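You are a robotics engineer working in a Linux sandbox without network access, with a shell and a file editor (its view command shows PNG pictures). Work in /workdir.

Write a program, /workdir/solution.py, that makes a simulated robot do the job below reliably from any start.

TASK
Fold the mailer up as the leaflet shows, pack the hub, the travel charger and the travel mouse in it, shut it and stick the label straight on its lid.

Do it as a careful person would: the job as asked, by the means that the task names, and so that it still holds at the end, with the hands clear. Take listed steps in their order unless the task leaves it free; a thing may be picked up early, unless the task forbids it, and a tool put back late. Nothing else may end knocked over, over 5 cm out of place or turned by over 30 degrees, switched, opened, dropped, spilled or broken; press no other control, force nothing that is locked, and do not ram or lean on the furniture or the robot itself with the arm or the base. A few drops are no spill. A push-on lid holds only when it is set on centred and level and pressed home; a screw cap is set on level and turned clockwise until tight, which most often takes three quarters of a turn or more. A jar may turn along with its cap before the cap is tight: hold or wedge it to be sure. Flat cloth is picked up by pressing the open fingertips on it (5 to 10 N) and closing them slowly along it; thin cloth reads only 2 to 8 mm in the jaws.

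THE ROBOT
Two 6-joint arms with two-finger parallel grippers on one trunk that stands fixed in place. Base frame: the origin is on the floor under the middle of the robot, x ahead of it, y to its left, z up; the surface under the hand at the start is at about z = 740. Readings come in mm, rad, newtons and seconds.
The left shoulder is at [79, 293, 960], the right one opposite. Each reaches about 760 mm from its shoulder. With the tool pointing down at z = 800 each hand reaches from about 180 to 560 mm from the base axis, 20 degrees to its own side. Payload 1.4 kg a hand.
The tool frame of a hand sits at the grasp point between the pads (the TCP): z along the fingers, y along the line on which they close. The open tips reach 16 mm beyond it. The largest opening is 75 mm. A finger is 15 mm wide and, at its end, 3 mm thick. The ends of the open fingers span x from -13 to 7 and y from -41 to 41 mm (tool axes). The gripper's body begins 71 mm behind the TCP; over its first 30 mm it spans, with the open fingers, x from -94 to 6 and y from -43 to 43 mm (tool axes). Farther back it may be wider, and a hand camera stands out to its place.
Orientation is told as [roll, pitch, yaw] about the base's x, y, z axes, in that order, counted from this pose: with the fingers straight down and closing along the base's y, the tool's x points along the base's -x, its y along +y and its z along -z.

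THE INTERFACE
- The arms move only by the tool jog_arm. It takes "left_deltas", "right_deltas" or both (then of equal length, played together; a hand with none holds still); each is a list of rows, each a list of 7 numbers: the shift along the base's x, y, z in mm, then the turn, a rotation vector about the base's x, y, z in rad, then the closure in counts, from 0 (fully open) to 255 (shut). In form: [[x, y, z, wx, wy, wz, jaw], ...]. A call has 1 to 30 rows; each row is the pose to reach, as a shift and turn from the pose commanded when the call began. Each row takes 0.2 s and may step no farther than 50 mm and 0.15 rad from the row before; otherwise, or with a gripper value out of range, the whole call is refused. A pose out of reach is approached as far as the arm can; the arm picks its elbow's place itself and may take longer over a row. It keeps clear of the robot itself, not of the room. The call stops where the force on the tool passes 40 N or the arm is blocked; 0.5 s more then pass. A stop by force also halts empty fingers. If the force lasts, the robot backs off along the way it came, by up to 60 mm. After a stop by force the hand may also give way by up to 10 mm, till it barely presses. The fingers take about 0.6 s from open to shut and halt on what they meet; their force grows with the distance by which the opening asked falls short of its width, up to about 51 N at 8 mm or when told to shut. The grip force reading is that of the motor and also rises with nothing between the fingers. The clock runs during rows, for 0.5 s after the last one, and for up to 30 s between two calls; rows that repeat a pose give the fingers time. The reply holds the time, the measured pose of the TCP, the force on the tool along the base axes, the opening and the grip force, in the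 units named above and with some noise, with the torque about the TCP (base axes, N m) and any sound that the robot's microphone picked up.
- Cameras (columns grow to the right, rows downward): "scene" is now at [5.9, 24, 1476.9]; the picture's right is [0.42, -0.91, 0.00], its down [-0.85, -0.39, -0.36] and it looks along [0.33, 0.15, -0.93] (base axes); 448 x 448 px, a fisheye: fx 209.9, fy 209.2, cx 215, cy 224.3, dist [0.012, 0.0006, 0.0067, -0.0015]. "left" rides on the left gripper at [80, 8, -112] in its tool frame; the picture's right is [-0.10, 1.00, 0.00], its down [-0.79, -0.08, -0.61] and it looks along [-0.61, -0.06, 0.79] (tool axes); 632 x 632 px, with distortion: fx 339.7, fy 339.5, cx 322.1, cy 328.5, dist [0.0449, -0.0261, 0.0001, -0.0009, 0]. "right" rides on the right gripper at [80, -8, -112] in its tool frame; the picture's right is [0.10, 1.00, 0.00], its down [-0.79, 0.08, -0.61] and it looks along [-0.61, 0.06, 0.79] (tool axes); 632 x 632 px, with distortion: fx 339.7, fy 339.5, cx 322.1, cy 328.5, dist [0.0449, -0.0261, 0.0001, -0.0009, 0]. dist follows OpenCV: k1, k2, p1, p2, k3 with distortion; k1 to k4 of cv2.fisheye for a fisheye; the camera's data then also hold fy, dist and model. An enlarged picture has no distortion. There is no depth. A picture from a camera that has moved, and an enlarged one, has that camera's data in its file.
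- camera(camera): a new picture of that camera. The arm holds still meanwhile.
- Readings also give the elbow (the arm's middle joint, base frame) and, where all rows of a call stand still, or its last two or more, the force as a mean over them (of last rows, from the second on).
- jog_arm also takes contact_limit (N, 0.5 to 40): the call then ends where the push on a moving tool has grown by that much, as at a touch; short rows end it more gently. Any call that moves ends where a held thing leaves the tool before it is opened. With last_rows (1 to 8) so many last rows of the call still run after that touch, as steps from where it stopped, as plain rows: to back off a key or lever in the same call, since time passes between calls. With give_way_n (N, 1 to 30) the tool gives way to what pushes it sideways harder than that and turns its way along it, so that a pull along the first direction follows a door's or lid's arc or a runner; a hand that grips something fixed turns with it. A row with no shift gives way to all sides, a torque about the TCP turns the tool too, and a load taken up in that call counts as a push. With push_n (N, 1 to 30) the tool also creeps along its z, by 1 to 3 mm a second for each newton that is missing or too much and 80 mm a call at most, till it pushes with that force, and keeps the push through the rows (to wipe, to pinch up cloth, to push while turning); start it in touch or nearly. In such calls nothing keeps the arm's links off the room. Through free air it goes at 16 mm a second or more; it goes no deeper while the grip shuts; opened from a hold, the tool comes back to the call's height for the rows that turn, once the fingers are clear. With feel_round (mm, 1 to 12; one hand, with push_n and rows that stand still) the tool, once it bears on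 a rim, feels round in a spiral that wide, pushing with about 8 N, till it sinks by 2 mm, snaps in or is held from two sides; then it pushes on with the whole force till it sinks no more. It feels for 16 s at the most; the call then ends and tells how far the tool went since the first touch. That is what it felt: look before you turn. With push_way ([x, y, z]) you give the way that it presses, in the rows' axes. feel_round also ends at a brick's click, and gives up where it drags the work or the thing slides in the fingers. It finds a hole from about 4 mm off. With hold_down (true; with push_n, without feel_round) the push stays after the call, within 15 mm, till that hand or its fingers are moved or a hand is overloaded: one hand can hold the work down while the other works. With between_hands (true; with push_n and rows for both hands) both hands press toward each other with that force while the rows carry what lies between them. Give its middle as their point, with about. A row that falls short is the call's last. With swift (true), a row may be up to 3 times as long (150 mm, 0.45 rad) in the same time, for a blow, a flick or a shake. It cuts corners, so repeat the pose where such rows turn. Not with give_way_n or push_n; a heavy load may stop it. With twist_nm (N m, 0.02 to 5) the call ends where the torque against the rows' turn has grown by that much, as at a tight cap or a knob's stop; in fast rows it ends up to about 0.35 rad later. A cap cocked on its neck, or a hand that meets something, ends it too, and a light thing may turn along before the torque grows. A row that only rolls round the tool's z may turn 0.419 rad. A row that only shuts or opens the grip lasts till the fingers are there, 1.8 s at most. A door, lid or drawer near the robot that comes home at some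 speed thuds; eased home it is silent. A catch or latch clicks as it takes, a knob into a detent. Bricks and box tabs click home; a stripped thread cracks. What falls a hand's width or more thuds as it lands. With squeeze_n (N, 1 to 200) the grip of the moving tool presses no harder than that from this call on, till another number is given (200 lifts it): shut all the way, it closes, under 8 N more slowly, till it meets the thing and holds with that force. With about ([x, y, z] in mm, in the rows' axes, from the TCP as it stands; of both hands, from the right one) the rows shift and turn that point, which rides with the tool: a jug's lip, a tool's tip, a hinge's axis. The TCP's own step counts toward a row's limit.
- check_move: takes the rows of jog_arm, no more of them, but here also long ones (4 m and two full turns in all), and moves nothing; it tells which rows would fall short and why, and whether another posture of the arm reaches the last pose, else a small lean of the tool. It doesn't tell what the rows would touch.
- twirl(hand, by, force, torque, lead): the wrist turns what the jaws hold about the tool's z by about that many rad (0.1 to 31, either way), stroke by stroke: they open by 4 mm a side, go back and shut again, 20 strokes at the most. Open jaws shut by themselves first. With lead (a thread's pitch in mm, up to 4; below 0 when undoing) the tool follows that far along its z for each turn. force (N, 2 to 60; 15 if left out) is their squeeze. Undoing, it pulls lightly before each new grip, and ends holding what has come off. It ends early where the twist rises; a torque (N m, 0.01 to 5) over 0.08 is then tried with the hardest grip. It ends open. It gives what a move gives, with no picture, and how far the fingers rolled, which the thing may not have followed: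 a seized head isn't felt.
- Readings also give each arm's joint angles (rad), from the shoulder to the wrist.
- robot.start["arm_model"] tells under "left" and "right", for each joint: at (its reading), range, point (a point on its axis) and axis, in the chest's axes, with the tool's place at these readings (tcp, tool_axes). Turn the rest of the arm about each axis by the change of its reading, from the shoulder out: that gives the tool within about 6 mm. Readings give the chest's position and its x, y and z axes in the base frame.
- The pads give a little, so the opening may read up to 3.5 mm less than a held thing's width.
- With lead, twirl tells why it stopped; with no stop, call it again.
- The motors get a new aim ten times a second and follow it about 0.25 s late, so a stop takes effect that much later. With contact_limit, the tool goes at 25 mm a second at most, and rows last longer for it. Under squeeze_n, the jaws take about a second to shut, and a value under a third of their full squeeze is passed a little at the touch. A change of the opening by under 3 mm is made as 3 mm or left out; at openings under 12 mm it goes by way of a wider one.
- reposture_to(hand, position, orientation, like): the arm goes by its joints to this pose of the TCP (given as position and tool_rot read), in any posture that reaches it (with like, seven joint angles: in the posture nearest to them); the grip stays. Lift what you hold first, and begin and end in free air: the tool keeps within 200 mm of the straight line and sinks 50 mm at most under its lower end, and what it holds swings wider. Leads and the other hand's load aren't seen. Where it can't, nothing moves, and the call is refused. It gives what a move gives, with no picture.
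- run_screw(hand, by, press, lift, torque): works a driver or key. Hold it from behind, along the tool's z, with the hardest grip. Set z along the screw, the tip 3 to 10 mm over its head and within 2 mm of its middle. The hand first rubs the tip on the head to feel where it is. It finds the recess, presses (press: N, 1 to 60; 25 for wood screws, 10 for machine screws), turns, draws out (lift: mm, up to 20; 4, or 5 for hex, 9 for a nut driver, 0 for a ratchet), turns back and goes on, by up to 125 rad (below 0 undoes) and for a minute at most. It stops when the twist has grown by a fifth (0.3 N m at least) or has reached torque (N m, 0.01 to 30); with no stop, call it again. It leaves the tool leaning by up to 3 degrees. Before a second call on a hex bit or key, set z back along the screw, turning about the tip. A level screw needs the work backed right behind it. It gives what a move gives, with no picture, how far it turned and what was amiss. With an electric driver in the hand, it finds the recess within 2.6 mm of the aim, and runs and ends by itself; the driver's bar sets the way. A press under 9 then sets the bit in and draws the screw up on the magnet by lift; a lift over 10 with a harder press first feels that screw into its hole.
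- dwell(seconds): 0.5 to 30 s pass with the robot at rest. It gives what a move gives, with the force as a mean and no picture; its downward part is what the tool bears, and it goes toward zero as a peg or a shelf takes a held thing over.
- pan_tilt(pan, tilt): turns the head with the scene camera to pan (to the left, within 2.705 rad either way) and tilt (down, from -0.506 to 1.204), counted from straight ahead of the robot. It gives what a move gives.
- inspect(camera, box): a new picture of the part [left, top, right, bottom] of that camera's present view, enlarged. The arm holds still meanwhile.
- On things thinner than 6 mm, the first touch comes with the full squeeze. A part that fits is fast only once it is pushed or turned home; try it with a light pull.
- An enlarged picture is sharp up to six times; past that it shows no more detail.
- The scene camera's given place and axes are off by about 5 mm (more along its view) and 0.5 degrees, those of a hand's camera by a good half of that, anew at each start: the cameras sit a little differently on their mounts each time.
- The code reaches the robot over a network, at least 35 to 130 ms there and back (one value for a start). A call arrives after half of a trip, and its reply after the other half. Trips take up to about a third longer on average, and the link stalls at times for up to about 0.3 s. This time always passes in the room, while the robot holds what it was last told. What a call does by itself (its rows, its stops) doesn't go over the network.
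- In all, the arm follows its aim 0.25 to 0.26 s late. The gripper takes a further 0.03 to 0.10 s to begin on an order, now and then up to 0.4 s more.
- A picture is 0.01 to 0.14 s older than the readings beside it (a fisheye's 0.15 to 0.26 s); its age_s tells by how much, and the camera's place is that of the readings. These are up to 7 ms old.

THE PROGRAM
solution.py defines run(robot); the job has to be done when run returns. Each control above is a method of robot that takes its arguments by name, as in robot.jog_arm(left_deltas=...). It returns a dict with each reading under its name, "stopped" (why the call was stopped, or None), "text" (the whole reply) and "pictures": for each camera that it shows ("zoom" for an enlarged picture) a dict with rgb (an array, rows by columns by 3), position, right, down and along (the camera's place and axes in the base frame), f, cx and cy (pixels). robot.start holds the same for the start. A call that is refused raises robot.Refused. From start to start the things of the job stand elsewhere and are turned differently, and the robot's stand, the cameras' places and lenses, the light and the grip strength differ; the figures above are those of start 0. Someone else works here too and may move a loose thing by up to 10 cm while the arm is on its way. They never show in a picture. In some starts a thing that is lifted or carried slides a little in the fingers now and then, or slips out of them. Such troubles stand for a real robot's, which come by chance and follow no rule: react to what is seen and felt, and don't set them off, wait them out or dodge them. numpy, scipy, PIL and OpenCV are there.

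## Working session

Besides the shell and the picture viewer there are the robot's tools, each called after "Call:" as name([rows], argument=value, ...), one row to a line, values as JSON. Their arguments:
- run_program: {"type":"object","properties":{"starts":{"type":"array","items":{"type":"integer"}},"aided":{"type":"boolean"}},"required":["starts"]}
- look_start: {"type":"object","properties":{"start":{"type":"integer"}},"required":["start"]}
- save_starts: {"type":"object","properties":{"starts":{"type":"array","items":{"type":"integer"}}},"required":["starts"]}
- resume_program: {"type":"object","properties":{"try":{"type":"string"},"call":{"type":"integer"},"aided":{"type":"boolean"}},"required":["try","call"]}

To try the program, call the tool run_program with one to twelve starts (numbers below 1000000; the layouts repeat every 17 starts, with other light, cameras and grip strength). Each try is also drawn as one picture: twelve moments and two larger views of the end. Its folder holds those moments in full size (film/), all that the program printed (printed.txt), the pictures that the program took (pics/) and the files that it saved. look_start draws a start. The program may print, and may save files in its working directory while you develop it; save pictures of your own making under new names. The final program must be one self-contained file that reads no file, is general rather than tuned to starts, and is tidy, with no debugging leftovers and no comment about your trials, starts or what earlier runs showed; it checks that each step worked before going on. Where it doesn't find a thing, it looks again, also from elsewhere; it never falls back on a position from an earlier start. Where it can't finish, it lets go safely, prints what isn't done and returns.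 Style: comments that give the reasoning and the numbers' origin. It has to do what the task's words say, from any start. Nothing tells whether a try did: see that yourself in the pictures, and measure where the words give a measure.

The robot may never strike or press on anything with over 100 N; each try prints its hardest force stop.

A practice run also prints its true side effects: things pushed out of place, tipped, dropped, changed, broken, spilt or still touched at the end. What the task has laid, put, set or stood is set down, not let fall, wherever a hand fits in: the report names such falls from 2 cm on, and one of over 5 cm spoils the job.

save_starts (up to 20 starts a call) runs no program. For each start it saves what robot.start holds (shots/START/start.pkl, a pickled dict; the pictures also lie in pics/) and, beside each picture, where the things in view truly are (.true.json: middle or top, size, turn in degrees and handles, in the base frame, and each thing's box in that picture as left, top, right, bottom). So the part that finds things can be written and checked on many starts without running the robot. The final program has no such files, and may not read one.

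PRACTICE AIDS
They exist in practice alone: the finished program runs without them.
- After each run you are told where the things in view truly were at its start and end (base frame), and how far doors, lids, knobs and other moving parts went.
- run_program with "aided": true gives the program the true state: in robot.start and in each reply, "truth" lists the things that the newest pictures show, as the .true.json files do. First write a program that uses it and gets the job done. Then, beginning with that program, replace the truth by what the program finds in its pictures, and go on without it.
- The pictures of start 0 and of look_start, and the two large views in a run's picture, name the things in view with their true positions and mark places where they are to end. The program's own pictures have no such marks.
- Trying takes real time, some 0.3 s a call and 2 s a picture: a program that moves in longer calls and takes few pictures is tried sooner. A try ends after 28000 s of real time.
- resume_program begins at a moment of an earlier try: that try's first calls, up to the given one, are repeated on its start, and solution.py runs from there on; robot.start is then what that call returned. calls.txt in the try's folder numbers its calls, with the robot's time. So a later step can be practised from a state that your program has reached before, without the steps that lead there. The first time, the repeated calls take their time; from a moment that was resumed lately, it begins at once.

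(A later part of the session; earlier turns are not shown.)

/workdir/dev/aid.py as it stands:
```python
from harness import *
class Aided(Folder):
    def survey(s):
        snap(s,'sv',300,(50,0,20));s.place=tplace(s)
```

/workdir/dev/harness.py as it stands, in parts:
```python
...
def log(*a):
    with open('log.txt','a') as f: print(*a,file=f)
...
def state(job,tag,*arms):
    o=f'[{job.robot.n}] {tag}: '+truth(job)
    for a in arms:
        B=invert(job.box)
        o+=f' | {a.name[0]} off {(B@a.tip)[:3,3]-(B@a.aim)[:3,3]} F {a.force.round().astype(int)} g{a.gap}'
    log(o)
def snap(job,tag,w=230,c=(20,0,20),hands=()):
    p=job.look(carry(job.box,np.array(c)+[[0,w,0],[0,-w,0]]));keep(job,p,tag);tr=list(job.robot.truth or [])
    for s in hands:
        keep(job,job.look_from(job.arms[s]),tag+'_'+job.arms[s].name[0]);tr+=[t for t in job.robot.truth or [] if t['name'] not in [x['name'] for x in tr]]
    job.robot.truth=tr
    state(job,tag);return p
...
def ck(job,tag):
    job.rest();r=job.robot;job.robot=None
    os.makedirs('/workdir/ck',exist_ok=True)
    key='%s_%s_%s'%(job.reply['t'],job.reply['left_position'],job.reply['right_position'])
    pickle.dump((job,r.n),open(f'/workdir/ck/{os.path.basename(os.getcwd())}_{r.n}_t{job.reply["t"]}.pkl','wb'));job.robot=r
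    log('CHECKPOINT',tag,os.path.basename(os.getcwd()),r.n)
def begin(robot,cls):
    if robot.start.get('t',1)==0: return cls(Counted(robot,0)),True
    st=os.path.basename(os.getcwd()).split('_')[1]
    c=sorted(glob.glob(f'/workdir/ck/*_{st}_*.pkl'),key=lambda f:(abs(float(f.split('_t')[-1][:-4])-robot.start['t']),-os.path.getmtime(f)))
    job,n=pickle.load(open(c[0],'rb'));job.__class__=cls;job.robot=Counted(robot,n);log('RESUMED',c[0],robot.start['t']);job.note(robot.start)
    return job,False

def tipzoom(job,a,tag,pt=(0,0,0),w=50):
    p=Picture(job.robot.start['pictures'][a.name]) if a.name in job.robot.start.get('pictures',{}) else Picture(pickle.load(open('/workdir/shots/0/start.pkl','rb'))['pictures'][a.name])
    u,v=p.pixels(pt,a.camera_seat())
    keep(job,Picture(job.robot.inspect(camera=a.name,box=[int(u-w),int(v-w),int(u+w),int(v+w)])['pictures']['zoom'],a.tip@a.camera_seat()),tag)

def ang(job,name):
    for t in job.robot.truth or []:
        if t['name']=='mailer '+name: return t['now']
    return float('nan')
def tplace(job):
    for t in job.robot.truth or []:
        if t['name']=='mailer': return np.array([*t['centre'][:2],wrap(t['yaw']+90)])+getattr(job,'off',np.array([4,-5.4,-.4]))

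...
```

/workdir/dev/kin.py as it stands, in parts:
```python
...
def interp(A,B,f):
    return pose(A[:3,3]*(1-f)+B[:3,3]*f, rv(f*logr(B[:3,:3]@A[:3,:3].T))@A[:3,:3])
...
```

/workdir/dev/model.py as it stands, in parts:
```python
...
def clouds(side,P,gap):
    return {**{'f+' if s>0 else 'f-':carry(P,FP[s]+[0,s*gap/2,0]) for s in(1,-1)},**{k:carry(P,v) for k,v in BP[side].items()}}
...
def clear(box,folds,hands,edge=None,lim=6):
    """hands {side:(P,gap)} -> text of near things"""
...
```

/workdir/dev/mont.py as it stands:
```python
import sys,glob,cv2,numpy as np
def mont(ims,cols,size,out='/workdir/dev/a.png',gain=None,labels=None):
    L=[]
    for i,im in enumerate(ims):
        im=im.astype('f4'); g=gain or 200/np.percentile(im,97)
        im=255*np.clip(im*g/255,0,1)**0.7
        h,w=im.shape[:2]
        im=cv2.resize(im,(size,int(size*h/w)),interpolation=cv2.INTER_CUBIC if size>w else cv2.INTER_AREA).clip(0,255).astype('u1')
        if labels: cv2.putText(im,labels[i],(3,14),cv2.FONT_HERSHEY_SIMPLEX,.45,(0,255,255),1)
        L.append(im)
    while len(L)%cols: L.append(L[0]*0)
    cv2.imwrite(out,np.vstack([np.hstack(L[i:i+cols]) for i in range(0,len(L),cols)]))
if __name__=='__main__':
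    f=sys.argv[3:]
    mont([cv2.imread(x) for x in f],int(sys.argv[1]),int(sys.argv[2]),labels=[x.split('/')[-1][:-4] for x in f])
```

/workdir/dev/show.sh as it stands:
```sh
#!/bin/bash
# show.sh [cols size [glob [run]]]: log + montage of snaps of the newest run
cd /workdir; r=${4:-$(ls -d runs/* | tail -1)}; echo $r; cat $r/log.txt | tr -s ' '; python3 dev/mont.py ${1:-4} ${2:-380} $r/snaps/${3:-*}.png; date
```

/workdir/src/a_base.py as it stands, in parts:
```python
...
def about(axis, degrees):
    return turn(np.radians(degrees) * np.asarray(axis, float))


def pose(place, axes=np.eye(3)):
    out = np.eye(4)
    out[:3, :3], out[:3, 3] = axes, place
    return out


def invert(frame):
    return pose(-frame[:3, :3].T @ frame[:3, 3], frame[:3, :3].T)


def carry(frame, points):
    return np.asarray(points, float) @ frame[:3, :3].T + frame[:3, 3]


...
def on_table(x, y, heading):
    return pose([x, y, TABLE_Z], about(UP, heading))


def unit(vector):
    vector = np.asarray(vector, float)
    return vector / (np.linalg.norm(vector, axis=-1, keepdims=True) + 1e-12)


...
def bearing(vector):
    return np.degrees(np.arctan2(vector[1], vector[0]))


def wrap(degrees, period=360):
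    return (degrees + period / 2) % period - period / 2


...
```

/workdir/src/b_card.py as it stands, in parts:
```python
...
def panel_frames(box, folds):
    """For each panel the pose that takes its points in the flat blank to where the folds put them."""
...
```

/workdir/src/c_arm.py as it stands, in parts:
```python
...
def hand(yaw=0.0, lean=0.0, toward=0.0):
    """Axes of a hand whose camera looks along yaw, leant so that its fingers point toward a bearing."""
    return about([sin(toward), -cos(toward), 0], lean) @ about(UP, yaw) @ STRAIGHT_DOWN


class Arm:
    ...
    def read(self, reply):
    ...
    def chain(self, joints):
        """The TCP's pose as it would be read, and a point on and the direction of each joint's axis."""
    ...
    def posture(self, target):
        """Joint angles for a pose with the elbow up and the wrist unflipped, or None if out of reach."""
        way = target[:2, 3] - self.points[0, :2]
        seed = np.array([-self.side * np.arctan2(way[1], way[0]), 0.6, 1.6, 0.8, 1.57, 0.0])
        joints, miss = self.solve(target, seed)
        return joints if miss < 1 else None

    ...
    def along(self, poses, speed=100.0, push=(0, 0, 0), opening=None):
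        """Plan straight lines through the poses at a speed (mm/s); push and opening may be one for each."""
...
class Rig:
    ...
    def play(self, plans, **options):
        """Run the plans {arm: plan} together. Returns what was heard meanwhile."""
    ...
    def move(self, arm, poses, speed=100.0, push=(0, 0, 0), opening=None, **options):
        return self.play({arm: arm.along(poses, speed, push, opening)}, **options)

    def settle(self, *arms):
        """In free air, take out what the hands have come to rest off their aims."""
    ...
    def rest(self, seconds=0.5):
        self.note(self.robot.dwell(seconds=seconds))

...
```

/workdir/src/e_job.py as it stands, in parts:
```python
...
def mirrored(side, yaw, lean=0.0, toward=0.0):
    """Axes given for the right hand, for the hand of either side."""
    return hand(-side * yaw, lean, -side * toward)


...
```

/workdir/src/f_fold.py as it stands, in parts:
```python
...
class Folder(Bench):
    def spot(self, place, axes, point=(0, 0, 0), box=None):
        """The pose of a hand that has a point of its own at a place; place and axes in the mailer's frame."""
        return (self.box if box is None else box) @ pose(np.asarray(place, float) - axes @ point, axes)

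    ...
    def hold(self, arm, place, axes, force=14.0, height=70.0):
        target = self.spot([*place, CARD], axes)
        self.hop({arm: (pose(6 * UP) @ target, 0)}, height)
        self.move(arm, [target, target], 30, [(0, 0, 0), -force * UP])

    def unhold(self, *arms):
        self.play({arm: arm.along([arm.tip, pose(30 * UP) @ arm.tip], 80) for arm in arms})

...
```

```bash
cd /workdir && cat > solution.py <<'E'
import sys;sys.path.insert(0,'/workdir/dev')
from aid import *
@safe
def run(robot):
    j,fresh=begin(robot,Aided);L,R=j.arms[LEFT],j.arms[RIGHT]
    j.hop({L:(j.spot([150,220,90],hand(0,20,-80)),30)})
    j.unhold(R);j.hold(R,(175,0),hand(0,30,70),20);j.survey();ck(j,'lidheld')
    way=np.array([0,1.,0])
    def trial(lean,fl,bite,relax,yaw=0):
        j.place=tplace(j)
        axes=about(UP,yaw)@about([0,1,0],-fl)@hand(0,lean,-90);point=(181,140)
        ends=np.array([[x,y,0] for x in(-4,5) for y in(0,3)]);x=5 if fl>5 else -4 if fl<-5 else 0
        rise=(axes@[x,0,0])[2]-(ends@axes[2]).min();wide=36+2*(3+bite)
        foot=j.spot(np.r_[point,rise]+3*way,axes,[x,wide/2,0])
        j.move(L,[pose([0,6,0])@L.aim,pose(7*UP)@foot],opening=wide);j.settle(L)
        j.move(L,[pose(-4*UP)@foot],25);level=L.tip[2,3]-foot[2,3]
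        j.move(L,[pose((level+relax)*UP)@foot]*4,opening=np.linspace(wide,36,5)[1:])
        off=L.tip[1,3]-L.aim[1,3];z0=L.tip[2,3];a0=ang(j,'left lid wing')
        j.move(L,[pose([0,-1,level+12.5])@foot],60);o=[ang(j,'left lid wing')];up=L.tip[2,3]-z0
        if o[0]>2:
            for t in(.5,1.5): j.rest(t);o.append(ang(j,'left lid wing'))
        log(f'lean{lean} fl{fl} y{yaw} b{bite} r{relax}: lev{level:.1f} dz{z0-foot[2,3]-level:.1f} off{off:.1f} a0 {a0} up{up/48*57:.0f}',o)
    for lean in (8,16,25,35):
        for bite in (7,11,15):
            for fl in (0,25): trial(lean,fl,bite,1)
    for bite in (8,13):
        trial(16,0,bite,-2);trial(16,25,bite,-2);trial(16,0,bite,3);trial(16,0,bite,1,25);trial(16,0,bite,1,-25)
E
```

```text
(no output)
```

Call:
resume_program(try="026_start1", call=102, aided=true)

```text
start 1: the program ran to its end; ended at 420 s after 207 calls; force stops 0; side effects: kit box lid is still touched; picture: runs/027_start1/film.png
truly, at the start (base frame, mm): mailer middle [419.0, 37.0, 741.0], turned -91.0 degrees; hub middle [558.0, 265.0, 748.0], turned -106.0 degrees; mailer inside top [423.0, 37.0, 743.0], turned -91.0 degrees; travel charger middle [346.0, -248.0, 751.0], turned -26.0 degrees; travel mouse middle [473.0, 427.0, 752.0], turned -119.0 degrees; label middle [657.0, -173.0, 815.0], turned -52.0 degrees; mailer right front ear middle [333.0, -86.0, 741.0], turned to -0.0 degrees (shut 90.0, open 0.0); mailer right wall top middle [416.0, -127.0, 741.0], turned to 0.0 degrees (shut 90.0, open 0.0); mailer right outer wall middle [417.0, -95.0, 741.0], turned to -0.0 degrees (shut 90.0, open 0.0); mailer right inner wall middle [416.0, -158.0, 741.0], turned to 0.0 degrees (shut 90.0, open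 0.0); mailer left front ear middle [337.0, 163.0, 741.0], turned to -0.0 degrees (shut 90.0, open 0.0); mailer front wall middle [334.0, 39.0, 741.0], turned to 0.0 degrees (shut 90.0, open 0.0); mailer left outer wall middle [421.0, 169.0, 741.0], turned to -0.0 degrees (shut 90.0, open 0.0); mailer left wall top middle [421.0, 201.0, 741.0], turned to 0.0 degrees (shut 90.0, open 0.0); mailer left inner wall middle [421.0, 232.0, 741.0], turned to 0.0 degrees (shut 90.0, open 0.0); mailer right back ear middle [500.0, -89.0, 741.0], turned to 0.0 degrees (shut 90.0, open 0.0)
truly, at the end (base frame, mm): mailer middle [353.0, 53.0, 742.0], turned -93.0 degrees; hub middle [558.0, 265.0, 748.0], turned -106.0 degrees; mailer inside top [357.0, 52.0, 743.0], turned -93.0 degrees; travel charger middle [346.0, -248.0, 751.0], turned -26.0 degrees; travel mouse middle [473.0, 427.0, 752.0], turned -119.0 degrees; label middle [657.0, -173.0, 815.0], turned -52.0 degrees; mailer lid middle [521.0, 45.0, 741.0], turned to 0.0 degrees (shut 90.0, open 0.0); mailer left lid wing middle [527.0, 158.0, 741.0], turned to 0.0 degrees (shut 90.0, open 0.0); mailer left back ear middle [442.0, 173.0, 742.0], turned to 0.1 degrees (shut 90.0, open 0.0); mailer tuck flap middle [601.0, 41.0, 742.0], turned to 0.0 degrees (shut 90.0, open 0.0); mailer back wall middle [438.0, 49.0, 741.0], turned to -0.0 degrees (shut 90.0, open 0.0); mailer right lid wing middle [517.0, -68.0, 742.0], turned to 0.1 degrees (shut 90.0, open 0.0); mailer right back ear middle [431.0, -76.0, 742.0], turned to 0.1 degrees (shut 90.0, open 0.0); mailer left outer wall middle [359.0, 184.0, 742.0], turned to 0.0 degrees (shut 90.0, open 0.0); mailer left wall top middle [360.0, 216.0, 742.0], turned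 to -0.0 degrees (shut 90.0, open 0.0); mailer left inner wall middle [361.0, 248.0, 742.0], turned to -0.0 degrees (shut 90.0, open 0.0)
truly, parts that move: mailer right front ear turns from 90 (shut) to 0 (open) degrees: -0 at the start, -0 to -0 on the way, 0 at the end; mailer right wall top turns from 90 (shut) to 0 (open) degrees: 0 at the start, 0 to 0 on the way, -0 at the end; mailer right outer wall turns from 90 (shut) to 0 (open) degrees: -0 at the start, -0 to -0 on the way, 0 at the end; mailer right inner wall turns from 90 (shut) to 0 (open) degrees: 0 at the start, 0 to 0 on the way, 0 at the end; mailer left front ear turns from 90 (shut) to 0 (open) degrees: -0 at the start, -0 to -0 on the way, -0 at the end; mailer front wall turns from 90 (shut) to 0 (open) degrees: 0 at the start, 0 to 0 on the way, 0 at the end; mailer left outer wall turns from 90 (shut) to 0 (open) degrees: -0 at the start, -0 to -0 on the way, 0 at the end; mailer left wall top turns from 90 (shut) to 0 (open) degrees: 0 at the start, 0 to 0 on the way, -0 at the end
```

```bash
cd /workdir && dev/show.sh 4 380
```

```text
runs/027_start1
RESUMED /workdir/ck/026_start1_102_t150.5.pkl 150.5
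[109] sv: box 353,52,742 h-3
CHECKPOINT lidheld 027_start1 110
lean8 fl0 y0 b7 r1: lev3.5 dz1.7 off0.3 a0 0.0 up10 [0.0]
lean8 fl25 y0 b7 r1: lev-1.3 dz2.3 off2.4 a0 0.1 up10 [0.0]
lean8 fl0 y0 b11 r1: lev1.2 dz0.0 off10.6 a0 1.3 up7 [6.8, 6.8, 6.8]
lean8 fl25 y0 b11 r1: lev-1.0 dz-0.5 off9.7 a0 0.4 up13 [0.4]
lean8 fl0 y0 b15 r1: lev2.5 dz0.4 off13.7 a0 3.5 up10 [11.3, 11.4, 11.4]
lean8 fl25 y0 b15 r1: lev-0.8 dz-0.3 off12.8 a0 0.7 up14 [0.6]
lean16 fl0 y0 b7 r1: lev1.1 dz-0.4 off6.8 a0 2.7 up10 [0.2]
lean16 fl25 y0 b7 r1: lev-1.0 dz-0.7 off6.1 a0 0.3 up14 [0.3]
lean16 fl0 y0 b11 r1: lev0.9 dz-2.4 off9.7 a0 0.9 up16 [0.0]
lean16 fl25 y0 b11 r1: lev0.0 dz1.5 off1.0 a0 0.2 up13 [0.2]
lean16 fl0 y0 b15 r1: lev1.7 dz1.2 off-1.5 a0 0.0 up11 [0.0]
lean16 fl25 y0 b15 r1: lev1.0 dz1.3 off1.2 a0 0.2 up11 [0.2]
lean25 fl0 y0 b7 r1: lev1.0 dz-0.9 off1.6 a0 0.0 up11 [0.0]
lean25 fl25 y0 b7 r1: lev-1.1 dz-2.4 off5.3 a0 0.2 up14 [0.2]
lean25 fl0 y0 b11 r1: lev1.2 dz-0.1 off9.6 a0 7.0 up14 [0.0]
lean25 fl25 y0 b11 r1: lev0.0 dz1.4 off-0.3 a0 0.0 up12 [0.0]
lean25 fl0 y0 b15 r1: lev1.0 dz-2.2 off12.0 a0 6.3 up7 [12.4, 0.0, 0.0]
lean25 fl25 y0 b15 r1: lev0.5 dz0.8 off0.1 a0 0.3 up13 [0.3]
lean35 fl0 y0 b7 r1: lev2.4 dz0.4 off0.2 a0 0.0 up12 [0.0]
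lean35 fl25 y0 b7 r1: lev-0.7 dz0.8 off1.2 a0 0.0 up12 [0.0]
lean35 fl0 y0 b11 r1: lev1.8 dz0.8 off-1.2 a0 0.0 up10 [0.0]
lean35 fl25 y0 b11 r1: lev-1.0 dz0.1 off0.9 a0 0.0 up13 [0.0]
lean35 fl0 y0 b15 r1: lev1.3 dz3.0 off-0.0 a0 0.0 up10 [0.0]
lean35 fl25 y0 b15 r1: lev-0.8 dz1.1 off-0.3 a0 0.2 up13 [0.2]
lean16 fl0 y0 b8 r-2: lev2.8 dz-1.3 off3.4 a0 0.0 up12 [0.0]
lean16 fl25 y0 b8 r-2: lev-0.4 dz-2.3 off6.3 a0 0.3 up16 [0.3]
lean16 fl0 y0 b8 r3: lev1.5 dz3.9 off0.8 a0 0.7 up9 [0.7]
lean16 fl0 y25 b8 r1: lev1.7 dz3.1 off0.9 a0 0.2 up10 [0.2]
lean16 fl0 y-25 b8 r1: lev5.5 dz-0.7 off1.2 a0 0.0 up10 [0.0]
lean16 fl0 y0 b13 r-2: lev1.5 dz-4.3 off10.2 a0 0.0 up13 [11.8, 0.0, 0.0]
lean16 fl25 y0 b13 r-2: lev-0.0 dz-1.2 off0.6 a0 0.1 up15 [0.1]
lean16 fl0 y0 b13 r3: lev1.3 dz-1.7 off10.4 a0 1.5 up9 [9.9, 9.9, 9.9]
lean16 fl0 y25 b13 r1: lev1.5 dz1.4 off1.1 a0 0.0 up13 [0.0]
lean16 fl0 y-25 b13 r1: lev5.0 dz-0.5 off0.2 a0 0.0 up12 [0.0]
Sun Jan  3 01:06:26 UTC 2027
```

```bash
cd /workdir
cat > src/f_fold.py <<'E'


def folded(panel, point, folds):
    """Where the folds put a point of the flat blank, in the mailer's frame."""
    return carry(panel_frames(np.eye(4), folds)[panel], point)


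# Where a fingertip may press to drag the blank: on small panels far from its middle.
DRAG_POINTS = np.array([(x, side * y, CARD) for side in SIDES for x, y in [
    (30, 185), (-30, 185), (30, 130), (-30, 130), (-85, 122), (-85, 40), (0, 60), (85, 122), (180, 110), (245, 55),
    (170, 30)]])


class Folder(Bench):
    def spot(self, place, axes, point=(0, 0, 0)):
        """The pose of a hand that has a point of its own at a place; place and axes in the mailer's frame."""
        return self.box @ pose(np.asarray(place, float) - axes @ point, axes)

    def hop(self, targets, height=70.0):
        """Bring hands {arm: (pose, opening)} to poses by way of a height over the table."""
        plans = {}
        for arm, (target, opening) in targets.items():
            ends = [pose([0, 0, max(0, TABLE_Z + height - end[2, 3])]) @ end for end in (arm.aim, target)]
            plans[arm] = arm.along([*ends, target], 180, opening=[arm.opening, opening, opening])
        self.play(plans)
        self.settle(*targets)

    def hold(self, arm, place, axes, force=16.0, height=70.0):
        target = self.spot([*place, CARD], axes)
        self.hop({arm: (pose(6 * UP) @ target, 0)}, height)
        self.move(arm, [target, target], 30, [(0, 0, 0), -force * UP])

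    def unhold(self, *arms):
        self.play({arm: arm.along([arm.tip, pose(30 * UP) @ arm.tip], 80) for arm in arms})

    def drag(self, goal, points):
        """Drag the blank to a place under two fingertips."""
        tracks = np.array([carry(on_table(*place), points) for place in np.linspace(self.place, goal, 6)])
        ways = {}
        for arm in self.arms.values():
            axes = mirrored(arm.side, 30, 20, 50)
            for i in np.argsort(-(arm.side * tracks[..., 1]).min(0)):
                way = [pose(point, axes) for point in tracks[:, i]]
                if tracks[:, i, 0].min() > self.edge + 12 and all(arm.posture(way[k]) is not None for k in (0, 3, 5)):
                    ways[arm] = way
                    break
        self.hop({arm: (pose(6 * UP) @ way[0], 0) for arm, way in ways.items()})
        self.play({arm: arm.along(way[:1] * 2, 30, [(0, 0, 0), -7 * UP]) for arm, way in ways.items()})
        self.play({arm: arm.along(way[1:], 80, 4 * unit(np.diff(way, axis=0)[:, :3, 3]) - 7 * UP) for arm, way in ways.items()})
        state(self, "dragged", *ways)
        self.unhold(*ways)

    def slide(self, goal, points=DRAG_POINTS):
        for _ in range(8):
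            step = np.r_[goal[:2] - self.place[:2], wrap(goal[2] - self.place[2])]
            if np.linalg.norm(step * [1, 1, 3]) < 14:
                return
            self.drag(self.place + step / np.ceil(abs(step[2]) / 50 + 1e-6), points)
            self.survey()

    def nip(self, arm, panel, point, yaw, shapes, bite=13.0, lean=7.0):
        """Lift a flat panel by the friction of a pad on its cut end."""
        way, gap, narrow = PANELS[panel][2], 5.0, 36.0
        axes = hand(yaw, lean, bearing(-way))
        pad = np.array([0, np.sign(axes[:, 1] @ way) / 2, 0])
        wide = narrow + 2 * (gap + bite)
        foot = self.spot(np.r_[point, 0] + gap * way, axes, wide * pad)
        self.hop({arm: (pose(7 * UP) @ foot, wide)})
        self.move(arm, [pose(-3 * UP) @ foot], 25)
        level = arm.tip[2, 3] - foot[2, 3]
        self.move(arm, [pose(level * UP) @ foot] * 5, opening=np.linspace(wide, narrow, 5))
        state(self, f"bite {level:.1f}", arm)
        for part in (shapes[:2], shapes[2:4], shapes[4:6], shapes[6:]):
            self.move(arm, [self.spot(folded(panel, np.r_[point, CARD / 2], folds) - bite * way + (level + 2) * UP, axes,
                                      narrow * pad) for folds in part], 50)
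            state(self, "lift", arm)
E
cat > dev/aid.py <<'E'
from harness import *
class Aided(Folder):
    edge=250.
    def survey(s):
        snap(s,'sv',300,(50,0,20));s.place=tplace(s)
E
cat > solution.py <<'E'
import sys;sys.path.insert(0,'/workdir/dev')
from aid import *
@safe
def run(robot):
    j,fresh=begin(robot,Aided);L,R=j.arms[LEFT],j.arms[RIGHT]
    j.slide(np.array([340,20,35.]));ck(j,'S0')
    j.hop({L:(j.spot([200,60,90],hand(-90,0,0)),30)})
    j.hold(R,(10,0),hand(0,25,30),20);j.survey();ck(j,'held')
    j.nip(L,'tuck',(273.9,0),-90,[dict(back=a,lid=.55*a,tuck=.15*a) for a in np.linspace(0,32,9)[1:]])
    j.rest(3);snap(j,'up')
    j.move(L,[pose(j.box[:3,0]*25+15*UP)@L.aim]);j.survey();ck(j,'S1')
E
cat > /tmp/t.py <<'E'
import sys;sys.path.insert(0,'/workdir/dev')
from model import *
for h in (25,35,45,60):
 for yaw in (-90,90):
  for y in (0,50):
    ok=[bx for bx in range(250,480,10) if ARMS[1].posture(on_table(bx,20,h)@pose([274-31,y,0],hand(yaw,7,180))) is not None]
    print(h,yaw,y,ok[-1:] )
E
python3 /tmp/t.py
```

```text
25 -90 0 [280]
25 -90 50 [320]
25 90 0 []
25 90 50 []
35 -90 0 [320]
35 -90 50 [360]
35 90 0 []
35 90 50 []
45 -90 0 [350]
45 -90 50 [400]
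45 90 0 []
45 90 50 []
60 -90 0 [410]
60 -90 50 [460]
60 90 0 []
60 90 50 []
```

```bash
cd /workdir && sed -i 's/\[340,20,35.\]/[330,20,38.]/; s/(273.9,0),-90/(273.9,40),-90/; s/j.hold(R,(10,0)/j.hold(R,(10,20)/' solution.py
```

```text
(no output)
```

Call:
resume_program(try="026_start1", call=82, aided=true)

```text
start 1: the program ran to its end; ended at 203 s after 61 calls; force stops 0; side effects: kit box is still touched; picture: runs/028_start1/film.png
truly, at the start (base frame, mm): mailer middle [419.0, 37.0, 741.0], turned -91.0 degrees; hub middle [558.0, 265.0, 748.0], turned -106.0 degrees; mailer inside top [423.0, 37.0, 743.0], turned -91.0 degrees; travel charger middle [346.0, -248.0, 751.0], turned -26.0 degrees; travel mouse middle [473.0, 427.0, 752.0], turned -119.0 degrees; label middle [657.0, -173.0, 815.0], turned -52.0 degrees; mailer right front ear middle [333.0, -86.0, 741.0], turned to -0.0 degrees (shut 90.0, open 0.0); mailer right wall top middle [416.0, -127.0, 741.0], turned to 0.0 degrees (shut 90.0, open 0.0); mailer right outer wall middle [417.0, -95.0, 741.0], turned to -0.0 degrees (shut 90.0, open 0.0); mailer right inner wall middle [416.0, -158.0, 741.0], turned to 0.0 degrees (shut 90.0, open 0.0); mailer left front ear middle [337.0, 163.0, 741.0], turned to -0.0 degrees (shut 90.0, open 0.0); mailer front wall middle [334.0, 39.0, 741.0], turned to 0.0 degrees (shut 90.0, open 0.0); mailer left outer wall middle [421.0, 169.0, 741.0], turned to -0.0 degrees (shut 90.0, open 0.0); mailer left wall top middle [421.0, 201.0, 741.0], turned to 0.0 degrees (shut 90.0, open 0.0); mailer left inner wall middle [421.0, 232.0, 741.0], turned to 0.0 degrees (shut 90.0, open 0.0); mailer right back ear middle [500.0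, -89.0, 741.0], turned to 0.0 degrees (shut 90.0, open 0.0)
truly, at the end (base frame, mm): mailer middle [327.0, 30.0, 741.0], turned -55.0 degrees; hub middle [559.0, 281.0, 748.0], turned -109.0 degrees; mailer inside top [331.0, 32.0, 743.0], turned -55.0 degrees; travel charger middle [346.0, -248.0, 751.0], turned -26.0 degrees; travel mouse middle [473.0, 427.0, 752.0], turned -119.0 degrees; label middle [657.0, -173.0, 815.0], turned -52.0 degrees; mailer back wall middle [397.0, 78.0, 741.0], turned to -0.0 degrees (shut 90.0, open 0.0); mailer front wall middle [258.0, -19.0, 742.0], turned to 0.0 degrees (shut 90.0, open 0.0); mailer left outer wall middle [252.0, 138.0, 742.0], turned to 0.0 degrees (shut 90.0, open 0.0); mailer left back ear middle [324.0, 180.0, 742.0], turned to 0.0 degrees (shut 90.0, open 0.0); mailer left front ear middle [187.0, 84.0, 742.0], turned to 0.0 degrees (shut 90.0, open 0.0); mailer left wall top middle [233.0, 164.0, 742.0], turned to 0.2 degrees (shut 90.0, open 0.0); mailer right outer wall middle [403.0, -79.0, 742.0], turned to 0.0 degrees (shut 90.0, open 0.0); mailer right back ear middle [467.0, -25.0, 742.0], turned to 0.1 degrees (shut 90.0, open 0.0); mailer right front ear middle [330.0, -121.0, 742.0], turned to 0.0 degrees (shut 90.0, open 0.0); mailer lid middle [465.0, 126.0, 742.0], turned to 0.5 degrees (shut 90.0, open 0.0)
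truly, parts that move: mailer right front ear turns from 90 (shut) to 0 (open) degrees: -0 at the start, -0 to -0 on the way, 0 at the end; mailer right wall top turns from 90 (shut) to 0 (open) degrees: 0 at the start, -0.2 to 0 on the way, -0.1 at the end; mailer right outer wall turns from 90 (shut) to 0 (open) degrees: -0 at the start, -0 to -0 on the way, 0 at the end; mailer right inner wall turns from 90 (shut) to 0 (open) degrees: 0 at the start, 0 to 0.2 on the way, 0.1 at the end; mailer left front ear turns from 90 (shut) to 0 (open) degrees: -0 at the start, -0 to -0 on the way, 0 at the end; mailer front wall turns from 90 (shut) to 0 (open) degrees: 0 at the start, 0 to 0 on the way, 0 at the end; mailer left outer wall turns from 90 (shut) to 0 (open) degrees: -0 at the start, -0 to -0 on the way, 0 at the end; mailer left wall top turns from 90 (shut) to 0 (open) degrees: 0 at the start, 0 to 0.2 on the way, 0.2 at the end
```

```bash
cd /workdir && dev/show.sh 4 380
```

```text
runs/028_start1
RESUMED /workdir/ck/026_start1_82_t121.7.pkl 121.7
[87] dragged: box 333,41,742 h24 | l off [10.6 1.3 -0.4] F [6 2 9] g0.0 | r off [-19.7 -4.7 -0.9] F [-7 -2 13] g0.0
[89] sv: box 332,41,742 h25
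[94] dragged: box 330,32,742 h32 | l off [11.9 -7.8 -0.8] F [6 0 7] g0.0 | r off [-7.2 -0.7 -0.5] F [-2 0 11] g0.0
[96] sv: box 330,32,742 h33
[100] dragged: box 329,31,742 h34 | l off [ 9.1 -8.4 -1.1] F [ 5 1 10] g0.0 | r off [-9.4 2.1 -1.2] F [-5 -1 13] g0.0
[102] sv: box 329,31,742 h34
[106] dragged: box 328,31,742 h34 | l off [ 9.3 -7.7 -1.1] F [ 6 1 10] g0.0 | r off [-9.8 3.5 -1.2] F [-6 -1 13] g0.0
[108] sv: box 328,31,742 h34
[112] dragged: box 328,30,742 h34 | l off [ 7.1 -5.9 -0.8] F [6 0 9] g0.0 | r off [-7.9 2.6 -0.6] F [-5 -1 9] g0.0
[114] sv: box 328,30,742 h34
[119] dragged: box 327,30,742 h35 | l off [ 8.1 -6. -1. ] F [5 0 9] g0.0 | r off [-8.4 2.4 -1.1] F [-6 -3 12] g0.0
[121] sv: box 327,30,742 h35
CHECKPOINT S0 028_start1 122
[128] sv: box 327,30,741 h35
CHECKPOINT held 028_start1 129
[134] bite -0.4: box 327,30,741 h35 | l off [11. -0.3 -1.5] F [3 1 0] g36.7
[135] lift: box 327,30,741 h35 B=7 lid=6 tuck=1 | l off [11.4 0.2 -3.5] F [-1 4 -1] g36.7
[136] lift: box 327,30,741 h35 | l off [ 2.2 0.1 -2. ] F [ 4 -2 0] g36.4
[137] lift: box 327,30,741 h35 | l off [ 1.9 -1. -1.4] F [2 0 0] g36.4
[138] lift: box 327,30,741 h35 | l off [ 1.1 0.5 -2.4] F [ 5 -1 0] g36.4
[140] up: box 327,30,741 h35
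[142] sv: box 327,30,741 h35
CHECKPOINT S1 028_start1 143
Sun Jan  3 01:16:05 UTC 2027
```

```bash
cd /workdir && cat > solution.py <<'E'
import sys;sys.path.insert(0,'/workdir/dev')
from aid import *
@safe
def run(robot):
    j,fresh=begin(robot,Aided);L,R=j.arms[LEFT],j.arms[RIGHT]
    arm=L;way=np.array([1.,0,0]);point=(273.9,40);bite=13;narrow=36;wide=72;axes=hand(-90,7,180)
    pad = np.array([0, np.sign(axes[:, 1] @ way) / 2, 0])
    foot = j.spot(np.r_[point, 0] + 5 * way, axes, wide * pad)
    j.hop({arm: (pose(7 * UP) @ foot, wide)})
    j.move(arm, [pose(-3 * UP) @ foot], 25);level = arm.tip[2, 3] - foot[2, 3]
    j.move(arm, [pose(level * UP) @ foot] * 5, opening=np.linspace(wide, narrow, 5))
    tipzoom(j,L,'b',narrow*pad,28)
    for a in range(3,24,2):
        j.move(arm, [j.spot(folded('tuck', np.r_[point, CARD / 2], dict(back=a,lid=.8*a,tuck=.15*a)) - bite * way + (level + 2) * UP, axes,narrow * pad)], 50)
        tipzoom(j,L,f'a{a}',narrow*pad,28);state(j,str(a),L)
        f=dict(back=ang(j,'back wall'),lid=ang(j,'lid'),tuck=ang(j,'tuck flap'))
        log(f,carry(invert(panel_frames(on_table(*tplace(j)),f)['tuck'])@L.tip,L.gap*pad) if tplace(j) is not None else '')
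        if f['lid']<1:break
E
```

```text
(no output)
```

Call:
resume_program(try="028_start1", call=129, aided=true)

```text
start 1: the program ran to its end; ended at 197 s after 18 calls; force stops 0; side effects: kit box is still touched; picture: runs/029_start1/film.png
truly, at the start (base frame, mm): mailer middle [419.0, 37.0, 741.0], turned -91.0 degrees; hub middle [558.0, 265.0, 748.0], turned -106.0 degrees; mailer inside top [423.0, 37.0, 743.0], turned -91.0 degrees; travel charger middle [346.0, -248.0, 751.0], turned -26.0 degrees; travel mouse middle [473.0, 427.0, 752.0], turned -119.0 degrees; label middle [657.0, -173.0, 815.0], turned -52.0 degrees; mailer right front ear middle [333.0, -86.0, 741.0], turned to -0.0 degrees (shut 90.0, open 0.0); mailer right wall top middle [416.0, -127.0, 741.0], turned to 0.0 degrees (shut 90.0, open 0.0); mailer right outer wall middle [417.0, -95.0, 741.0], turned to -0.0 degrees (shut 90.0, open 0.0); mailer right inner wall middle [416.0, -158.0, 741.0], turned to 0.0 degrees (shut 90.0, open 0.0); mailer left front ear middle [337.0, 163.0, 741.0], turned to -0.0 degrees (shut 90.0, open 0.0); mailer front wall middle [334.0, 39.0, 741.0], turned to 0.0 degrees (shut 90.0, open 0.0); mailer left outer wall middle [421.0, 169.0, 741.0], turned to -0.0 degrees (shut 90.0, open 0.0); mailer left wall top middle [421.0, 201.0, 741.0], turned to 0.0 degrees (shut 90.0, open 0.0); mailer left inner wall middle [421.0, 232.0, 741.0], turned to 0.0 degrees (shut 90.0, open 0.0); mailer right back ear middle [500.0, -89.0, 741.0], turned to 0.0 degrees (shut 90.0, open 0.0)
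truly, at the end (base frame, mm): mailer middle [327.0, 30.0, 741.0], turned -55.0 degrees; hub middle [559.0, 281.0, 748.0], turned -109.0 degrees; mailer inside top [331.0, 32.0, 743.0], turned -55.0 degrees; travel charger middle [346.0, -248.0, 751.0], turned -26.0 degrees; travel mouse middle [473.0, 427.0, 752.0], turned -119.0 degrees; label middle [657.0, -173.0, 815.0], turned -52.0 degrees; mailer back wall middle [397.0, 78.0, 742.0], turned to 0.6 degrees (shut 90.0, open 0.0); mailer front wall middle [258.0, -19.0, 742.0], turned to 0.0 degrees (shut 90.0, open 0.0); mailer tuck flap middle [531.0, 172.0, 742.0], turned to 0.9 degrees (shut 90.0, open 0.0); mailer left outer wall middle [252.0, 138.0, 742.0], turned to 0.0 degrees (shut 90.0, open 0.0); mailer lid middle [465.0, 126.0, 742.0], turned to -0.9 degrees (shut 90.0, open 0.0); mailer left lid wing middle [402.0, 219.0, 742.0], turned to 1.2 degrees (shut 90.0, open 0.0); mailer left back ear middle [324.0, 180.0, 742.0], turned to 0.0 degrees (shut 90.0, open 0.0); mailer left front ear middle [187.0, 84.0, 742.0], turned to 0.0 degrees (shut 90.0, open 0.0); mailer left wall top middle [233.0, 164.0, 742.0], turned to 0.2 degrees (shut 90.0, open 0.0); mailer right outer wall middle [403.0, -79.0, 742.0], turned to 0.0 degrees (shut 90.0, open 0.0)
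truly, parts that move: mailer right front ear turns from 90 (shut) to 0 (open) degrees: -0 at the start, -0 to -0 on the way, 0 at the end; mailer right wall top turns from 90 (shut) to 0 (open) degrees: 0 at the start, -0.2 to 0 on the way, -0.1 at the end; mailer right outer wall turns from 90 (shut) to 0 (open) degrees: -0 at the start, -0 to -0 on the way, 0 at the end; mailer right inner wall turns from 90 (shut) to 0 (open) degrees: 0 at the start, 0 to 0.2 on the way, 0.1 at the end; mailer left front ear turns from 90 (shut) to 0 (open) degrees: -0 at the start, -0 to -0 on the way, 0 at the end; mailer front wall turns from 90 (shut) to 0 (open) degrees: 0 at the start, 0 to 0 on the way, 0 at the end; mailer left outer wall turns from 90 (shut) to 0 (open) degrees: -0 at the start, -0 to -0 on the way, 0 at the end; mailer left wall top turns from 90 (shut) to 0 (open) degrees: 0 at the start, 0 to 0.2 on the way, 0.2 at the end
```

```bash
cd /workdir && dev/show.sh 4 380
```

```text
runs/029_start1
RESUMED /workdir/ck/028_start1_129_t183.6.pkl 183.6
[137] 3: box 327,30,741 h35 B=3 lid=3 | l off [11.4 -0.4 -3.4] F [ 1 2 -2] g36.7
{'back': 2.8, 'lid': 2.6, 'tuck': 0.0} [272.6 39.3 0.7]
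[139] 5: box 327,30,741 h35 B=5 lid=4 | l off [11.7 -0.2 -3.6] F [ 3 1 -2] g36.7
{'back': 4.7, 'lid': 4.3, 'tuck': 0.6} [272.8 39.5 0.3]
[141] 7: box 327,30,741 h35 B=6 lid=6 tuck=1 | l off [11.5 -0.1 -3.4] F [ 3 2 -1] g36.7
{'back': 6.5, 'lid': 6.1, 'tuck': 1.3} [272.6 39.6 0.5]
[143] 9: box 327,30,741 h35 B=8 lid=8 tuck=2 | l off [11.5 0.1 -2.7] F [ 2 2 -2] g36.7
{'back': 8.5, 'lid': 7.8, 'tuck': 1.9} [272.8 39.8 0.7]
[145] 11: box 327,30,741 h35 B=4 lid=3 tuck=2 | l off [11.5 -0.5 -2.5] F [ 6 -1 -1] g36.7
{'back': 4.5, 'lid': 3.3, 'tuck': 1.8} [270.2 39.3 40.8]
[147] 13: box 327,30,741 h35 Lw=1 | l off [ 1.6 0.5 -2.7] F [ 0 0 -1] g36.4
{'back': 0.6, 'lid': -0.9, 'tuck': 0.9} [248.1 40.4 77.7]
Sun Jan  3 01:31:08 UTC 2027
```

View /workdir/dev/a.png

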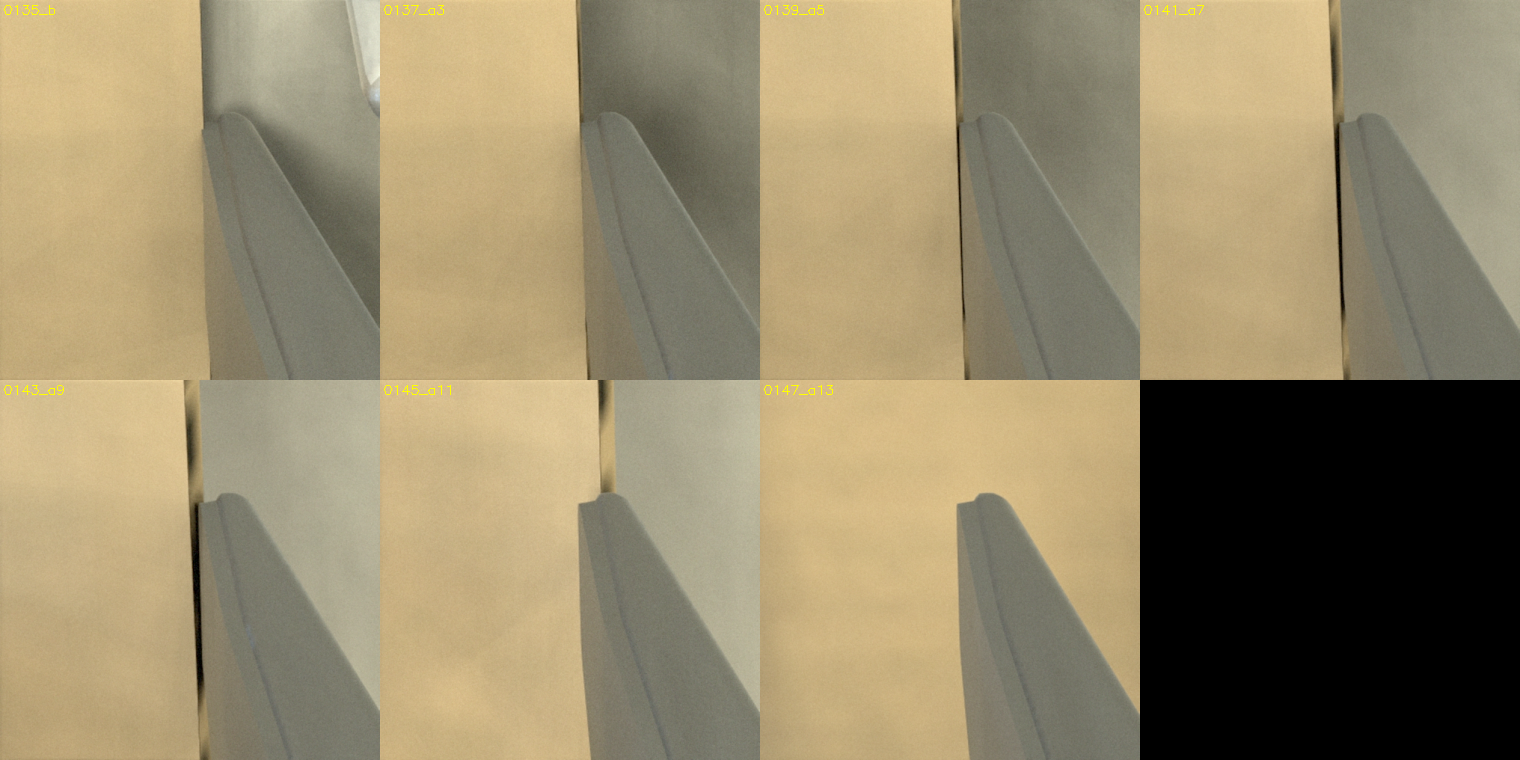

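```bash
cd /workdir && python3 - <<'E'
s=open('/workdir/src/f_fold.py').read()
i=s.index('        for part in (shapes[:2]')
s=s[:i]+'''        grip = invert(self.box) @ pose(2 * UP) @ arm.aim
        for part in (shapes[:2], shapes[2:4], shapes[4:6], shapes[6:]):
            self.move(arm, [panel_frames(self.box, folds)[panel] @ grip for folds in part], 60)
            state(self, "lift", arm)
'''
open('/workdir/src/f_fold.py','w').write(s)
E
cat > solution.py <<'E'
import sys;sys.path.insert(0,'/workdir/dev')
from aid import *
@safe
def run(robot):
    j,fresh=begin(robot,Aided);L,R=j.arms[LEFT],j.arms[RIGHT]
    j.nip(L,'tuck',(273.9,40),-90,[dict(back=a,lid=np.interp(a,[0,14,32],[0,13,24]),tuck=.2*a) for a in np.linspace(0,30,9)[1:]],lean=9)
    j.rest(3);snap(j,'up')
    j.move(L,[L.aim@pose([0,0,-25])]);j.survey();ck(j,'S1')
E
```

```text
(no output)
```

Call:
resume_program(try="028_start1", call=129, aided=true)

```text
start 1: the program ran to its end; ended at 197 s after 10 calls; force stops 0; side effects: kit box is still touched; picture: runs/030_start1/film.png
truly, at the start (base frame, mm): mailer middle [419.0, 37.0, 741.0], turned -91.0 degrees; hub middle [558.0, 265.0, 748.0], turned -106.0 degrees; mailer inside top [423.0, 37.0, 743.0], turned -91.0 degrees; travel charger middle [346.0, -248.0, 751.0], turned -26.0 degrees; travel mouse middle [473.0, 427.0, 752.0], turned -119.0 degrees; label middle [657.0, -173.0, 815.0], turned -52.0 degrees; mailer right front ear middle [333.0, -86.0, 741.0], turned to -0.0 degrees (shut 90.0, open 0.0); mailer right wall top middle [416.0, -127.0, 741.0], turned to 0.0 degrees (shut 90.0, open 0.0); mailer right outer wall middle [417.0, -95.0, 741.0], turned to -0.0 degrees (shut 90.0, open 0.0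); mailer right inner wall middle [416.0, -158.0, 741.0], turned to 0.0 degrees (shut 90.0, open 0.0); mailer left front ear middle [337.0, 163.0, 741.0], turned to -0.0 degrees (shut 90.0, open 0.0); mailer front wall middle [334.0, 39.0, 741.0], turned to 0.0 degrees (shut 90.0, open 0.0); mailer left outer wall middle [421.0, 169.0, 741.0], turned to -0.0 degrees (shut 90.0, open 0.0); mailer left wall top middle [421.0, 201.0, 741.0], turned to 0.0 degrees (shut 90.0, open 0.0); mailer left inner wall middle [421.0, 232.0, 741.0], turned to 0.0 degrees (shut 90.0, open 0.0); mailer right back ear middle [500.0, -89.0, 741.0], turned to 0.0 degrees (shut 90.0, open 0.0)
truly, at the end (base frame, mm): mailer middle [327.0, 31.0, 741.0], turned -55.0 degrees; hub middle [559.0, 281.0, 748.0], turned -109.0 degrees; mailer inside top [330.0, 33.0, 743.0], turned -55.0 degrees; travel charger middle [346.0, -248.0, 751.0], turned -26.0 degrees; travel mouse middle [473.0, 427.0, 752.0], turned -119.0 degrees; label middle [657.0, -173.0, 815.0], turned -52.0 degrees; mailer back wall middle [397.0, 80.0, 742.0], turned to 0.0 degrees (shut 90.0, open 0.0); mailer front wall middle [257.0, -17.0, 742.0], turned to 0.0 degrees (shut 90.0, open 0.0); mailer left outer wall middle [251.0, 139.0, 742.0], turned to 0.1 degrees (shut 90.0, open 0.0); mailer lid middle [465.0, 127.0, 747.0], turned to 5.9 degrees (shut 90.0, open 0.0); mailer tuck flap middle [530.0, 172.0, 756.0], turned to 0.6 degrees (shut 90.0, open 0.0); mailer left back ear middle [324.0, 181.0, 742.0], turned to 0.0 degrees (shut 90.0, open 0.0); mailer left front ear middle [187.0, 86.0, 742.0], turned to 0.0 degrees (shut 90.0, open 0.0); mailer left lid wing middle [401.0, 220.0, 747.0], turned to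 -0.0 degrees (shut 90.0, open 0.0); mailer left wall top middle [233.0, 165.0, 742.0], turned to 0.2 degrees (shut 90.0, open 0.0); mailer right outer wall middle [402.0, -77.0, 742.0], turned to 0.0 degrees (shut 90.0, open 0.0)
truly, parts that move: mailer right front ear turns from 90 (shut) to 0 (open) degrees: -0 at the start, -0 to -0 on the way, -0 at the end; mailer right wall top turns from 90 (shut) to 0 (open) degrees: 0 at the start, 0 to 0 on the way, 0 at the end; mailer right outer wall turns from 90 (shut) to 0 (open) degrees: -0 at the start, -0 to -0 on the way, 0 at the end; mailer right inner wall turns from 90 (shut) to 0 (open) degrees: 0 at the start, 0 to 0 on the way, 0 at the end; mailer left front ear turns from 90 (shut) to 0 (open) degrees: -0 at the start, -0 to -0 on the way, 0 at the end; mailer front wall turns from 90 (shut) to 0 (open) degrees: 0 at the start, 0 to 0 on the way, 0 at the end; mailer left outer wall turns from 90 (shut) to 0 (open) degrees: -0 at the start, -0 to 0.1 on the way, 0.1 at the end; mailer left wall top turns from 90 (shut) to 0 (open) degrees: 0 at the start, 0 to 0.2 on the way, 0.2 at the end
```

```bash
cd /workdir && dev/show.sh 4 380
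```

```text
runs/030_start1
RESUMED /workdir/ck/028_start1_129_t183.6.pkl 183.6
[134] bite -0.9: box 327,30,741 h35 | l off [11.3 -0.5 -2.9] F [2 1 0] g36.7
[135] lift: box 327,30,741 h35 B=8 lid=7 tuck=2 | l off [11.5 -0.1 -0.9] F [4 2 0] g36.7
[136] lift: box 327,30,741 h35 B=14 lid=14 tuck=5 | l off [10.5 -0.5 2.9] F [7 0 1] g36.7
[137] lift: box 327,30,741 h35 B=14 lid=27 tuck=4 | l off [ 7. -0.1 4. ] F [1 2 1] g36.7
 # 138 left hand out of reach, approached as far as the arm can: row 1 (row 1: the arm would meet the other arm; short by 4.0 mm and 0.017 rad)
EXC Stuck('a move ended early: out of reach') [('sol', 6), ('f_f', 75), ('c_a', 209), ('c_a', 205)]
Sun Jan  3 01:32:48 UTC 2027[ WARN:0@0.006] global loadsave.cpp:275 findDecoder imread_('runs/030_start1/snaps/*.png'): can't open/read file: check file path/integrity
Traceback (most recent call last):
  File "/workdir/dev/mont.py", line 15, in <module>
    mont([cv2.imread(x) for x in f],int(sys.argv[1]),int(sys.argv[2]),labels=[x.split('/')[-1][:-4] for x in f])
    ~~~~^^^^^^^^^^^^^^^^^^^^^^^^^^^^^^^^^^^^^^^^^^^^^^^^^^^^^^^^^^^^^^^^^^^^^^^^^^^^^^^^^^^^^^^^^^^^^^^^^^^^^^^^
  File "/workdir/dev/mont.py", line 5, in mont
    im=im.astype('f4'); g=gain or 200/np.percentile(im,97)
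       ^^^^^^^^^
AttributeError: 'NoneType' object has no attribute 'astype'
```

```bash
cd /workdir
cat > /tmp/t.py <<'E'
import sys;sys.path.insert(0,'/workdir/dev')
from model import *
a=ARMS[1];P=pose([450,300,750],hand(0));q=a.posture(P);t,p,w=a.chain(q);print(q);print(p,w,a.low,a.high,sep='\n')
box=on_table(331,25,35)
H=box@pose([10,20,CARD],hand(0,25,30))
for b in (22.5,26.25):
    f=dict(back=b,lid=np.interp(b,[0,14,32],[0,13,24]),tuck=.2*b);ax=hand(-90,9,180)
    P=panel_frames(box,f)['tuck']@pose(np.array([273.9-13-18,40,4]),ax)
    print(clear(box,f,{1:(P,36),-1:(H,0)}))
    C={s:np.vstack(list(clouds(s,*h).values())) for s,h in {1:(P,36),-1:(H,0)}.items()}
    print(cKDTree(C[1]).query(C[-1])[0].min(),ARMS[1].chain(ARMS[1].posture(P))[1][3:],ARMS[-1].chain(ARMS[-1].posture(H))[1][3:])
E
python3 /tmp/t.py; ls runs/030_start1/film
```

```text
[ 0.   0.8  1.5  0.8  1.6 -0. ]
[[  60.   299.9  919.2]
 [  80.   299.9  960.1]
 [ 275.5  300.  1137.4]
 [ 493.7  300.1 1010.8]
 [ 534.1  300.   937.3]
 [ 495.1  300.   901.5]]
[[ 0.  0. -1.]
 [-0.  1.  0.]
 [-0.  1.  0.]
 [-0.  1. -0.]
 [ 1.  0.  0.]
 [-0.  0.  1.]]
[-2.6 -1.5  0.1 -1.5  0.1 -2. ]
[3.  2.  3.  1.5 3.1 2. ]
Lf+/tuck CUT13; Lf-/lid 4; Lf-/tuck 4; Rf+/floor CUT53; Rf+/table 1; Rf-/floor CUT53; Rf-/table -0
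58.83351383771038 [[ 394.9   88.5 1072.7]
 [ 444.7   57.  1013.1]
 [ 430.2   89.   973.5]] [[309.5 -23.1 995.2]
 [354.4  26.7 944.8]
 [337.   13.9 896.4]]
Lf+/tuck CUT13; Lf-/lid 4; Lf-/tuck 4; Rf+/floor CUT53; Rf+/table 1; Rf-/floor CUT53; Rf-/table -0
31.779350596337196 [[ 371.5   74.3 1071.4]
 [ 420.1   38.9 1012.9]
 [ 409.7   74.7  975.2]] [[309.5 -23.1 995.2]
 [354.4  26.7 944.8]
 [337.   13.9 896.4]]
00_183s.png
01_183s.png
02_183s.png
03_192s.png
04_192s.png
05_192s.png
06_192s.png
07_192s.png
08_192s.png
09_197s.png
10_197s.png
11_197s.png
```

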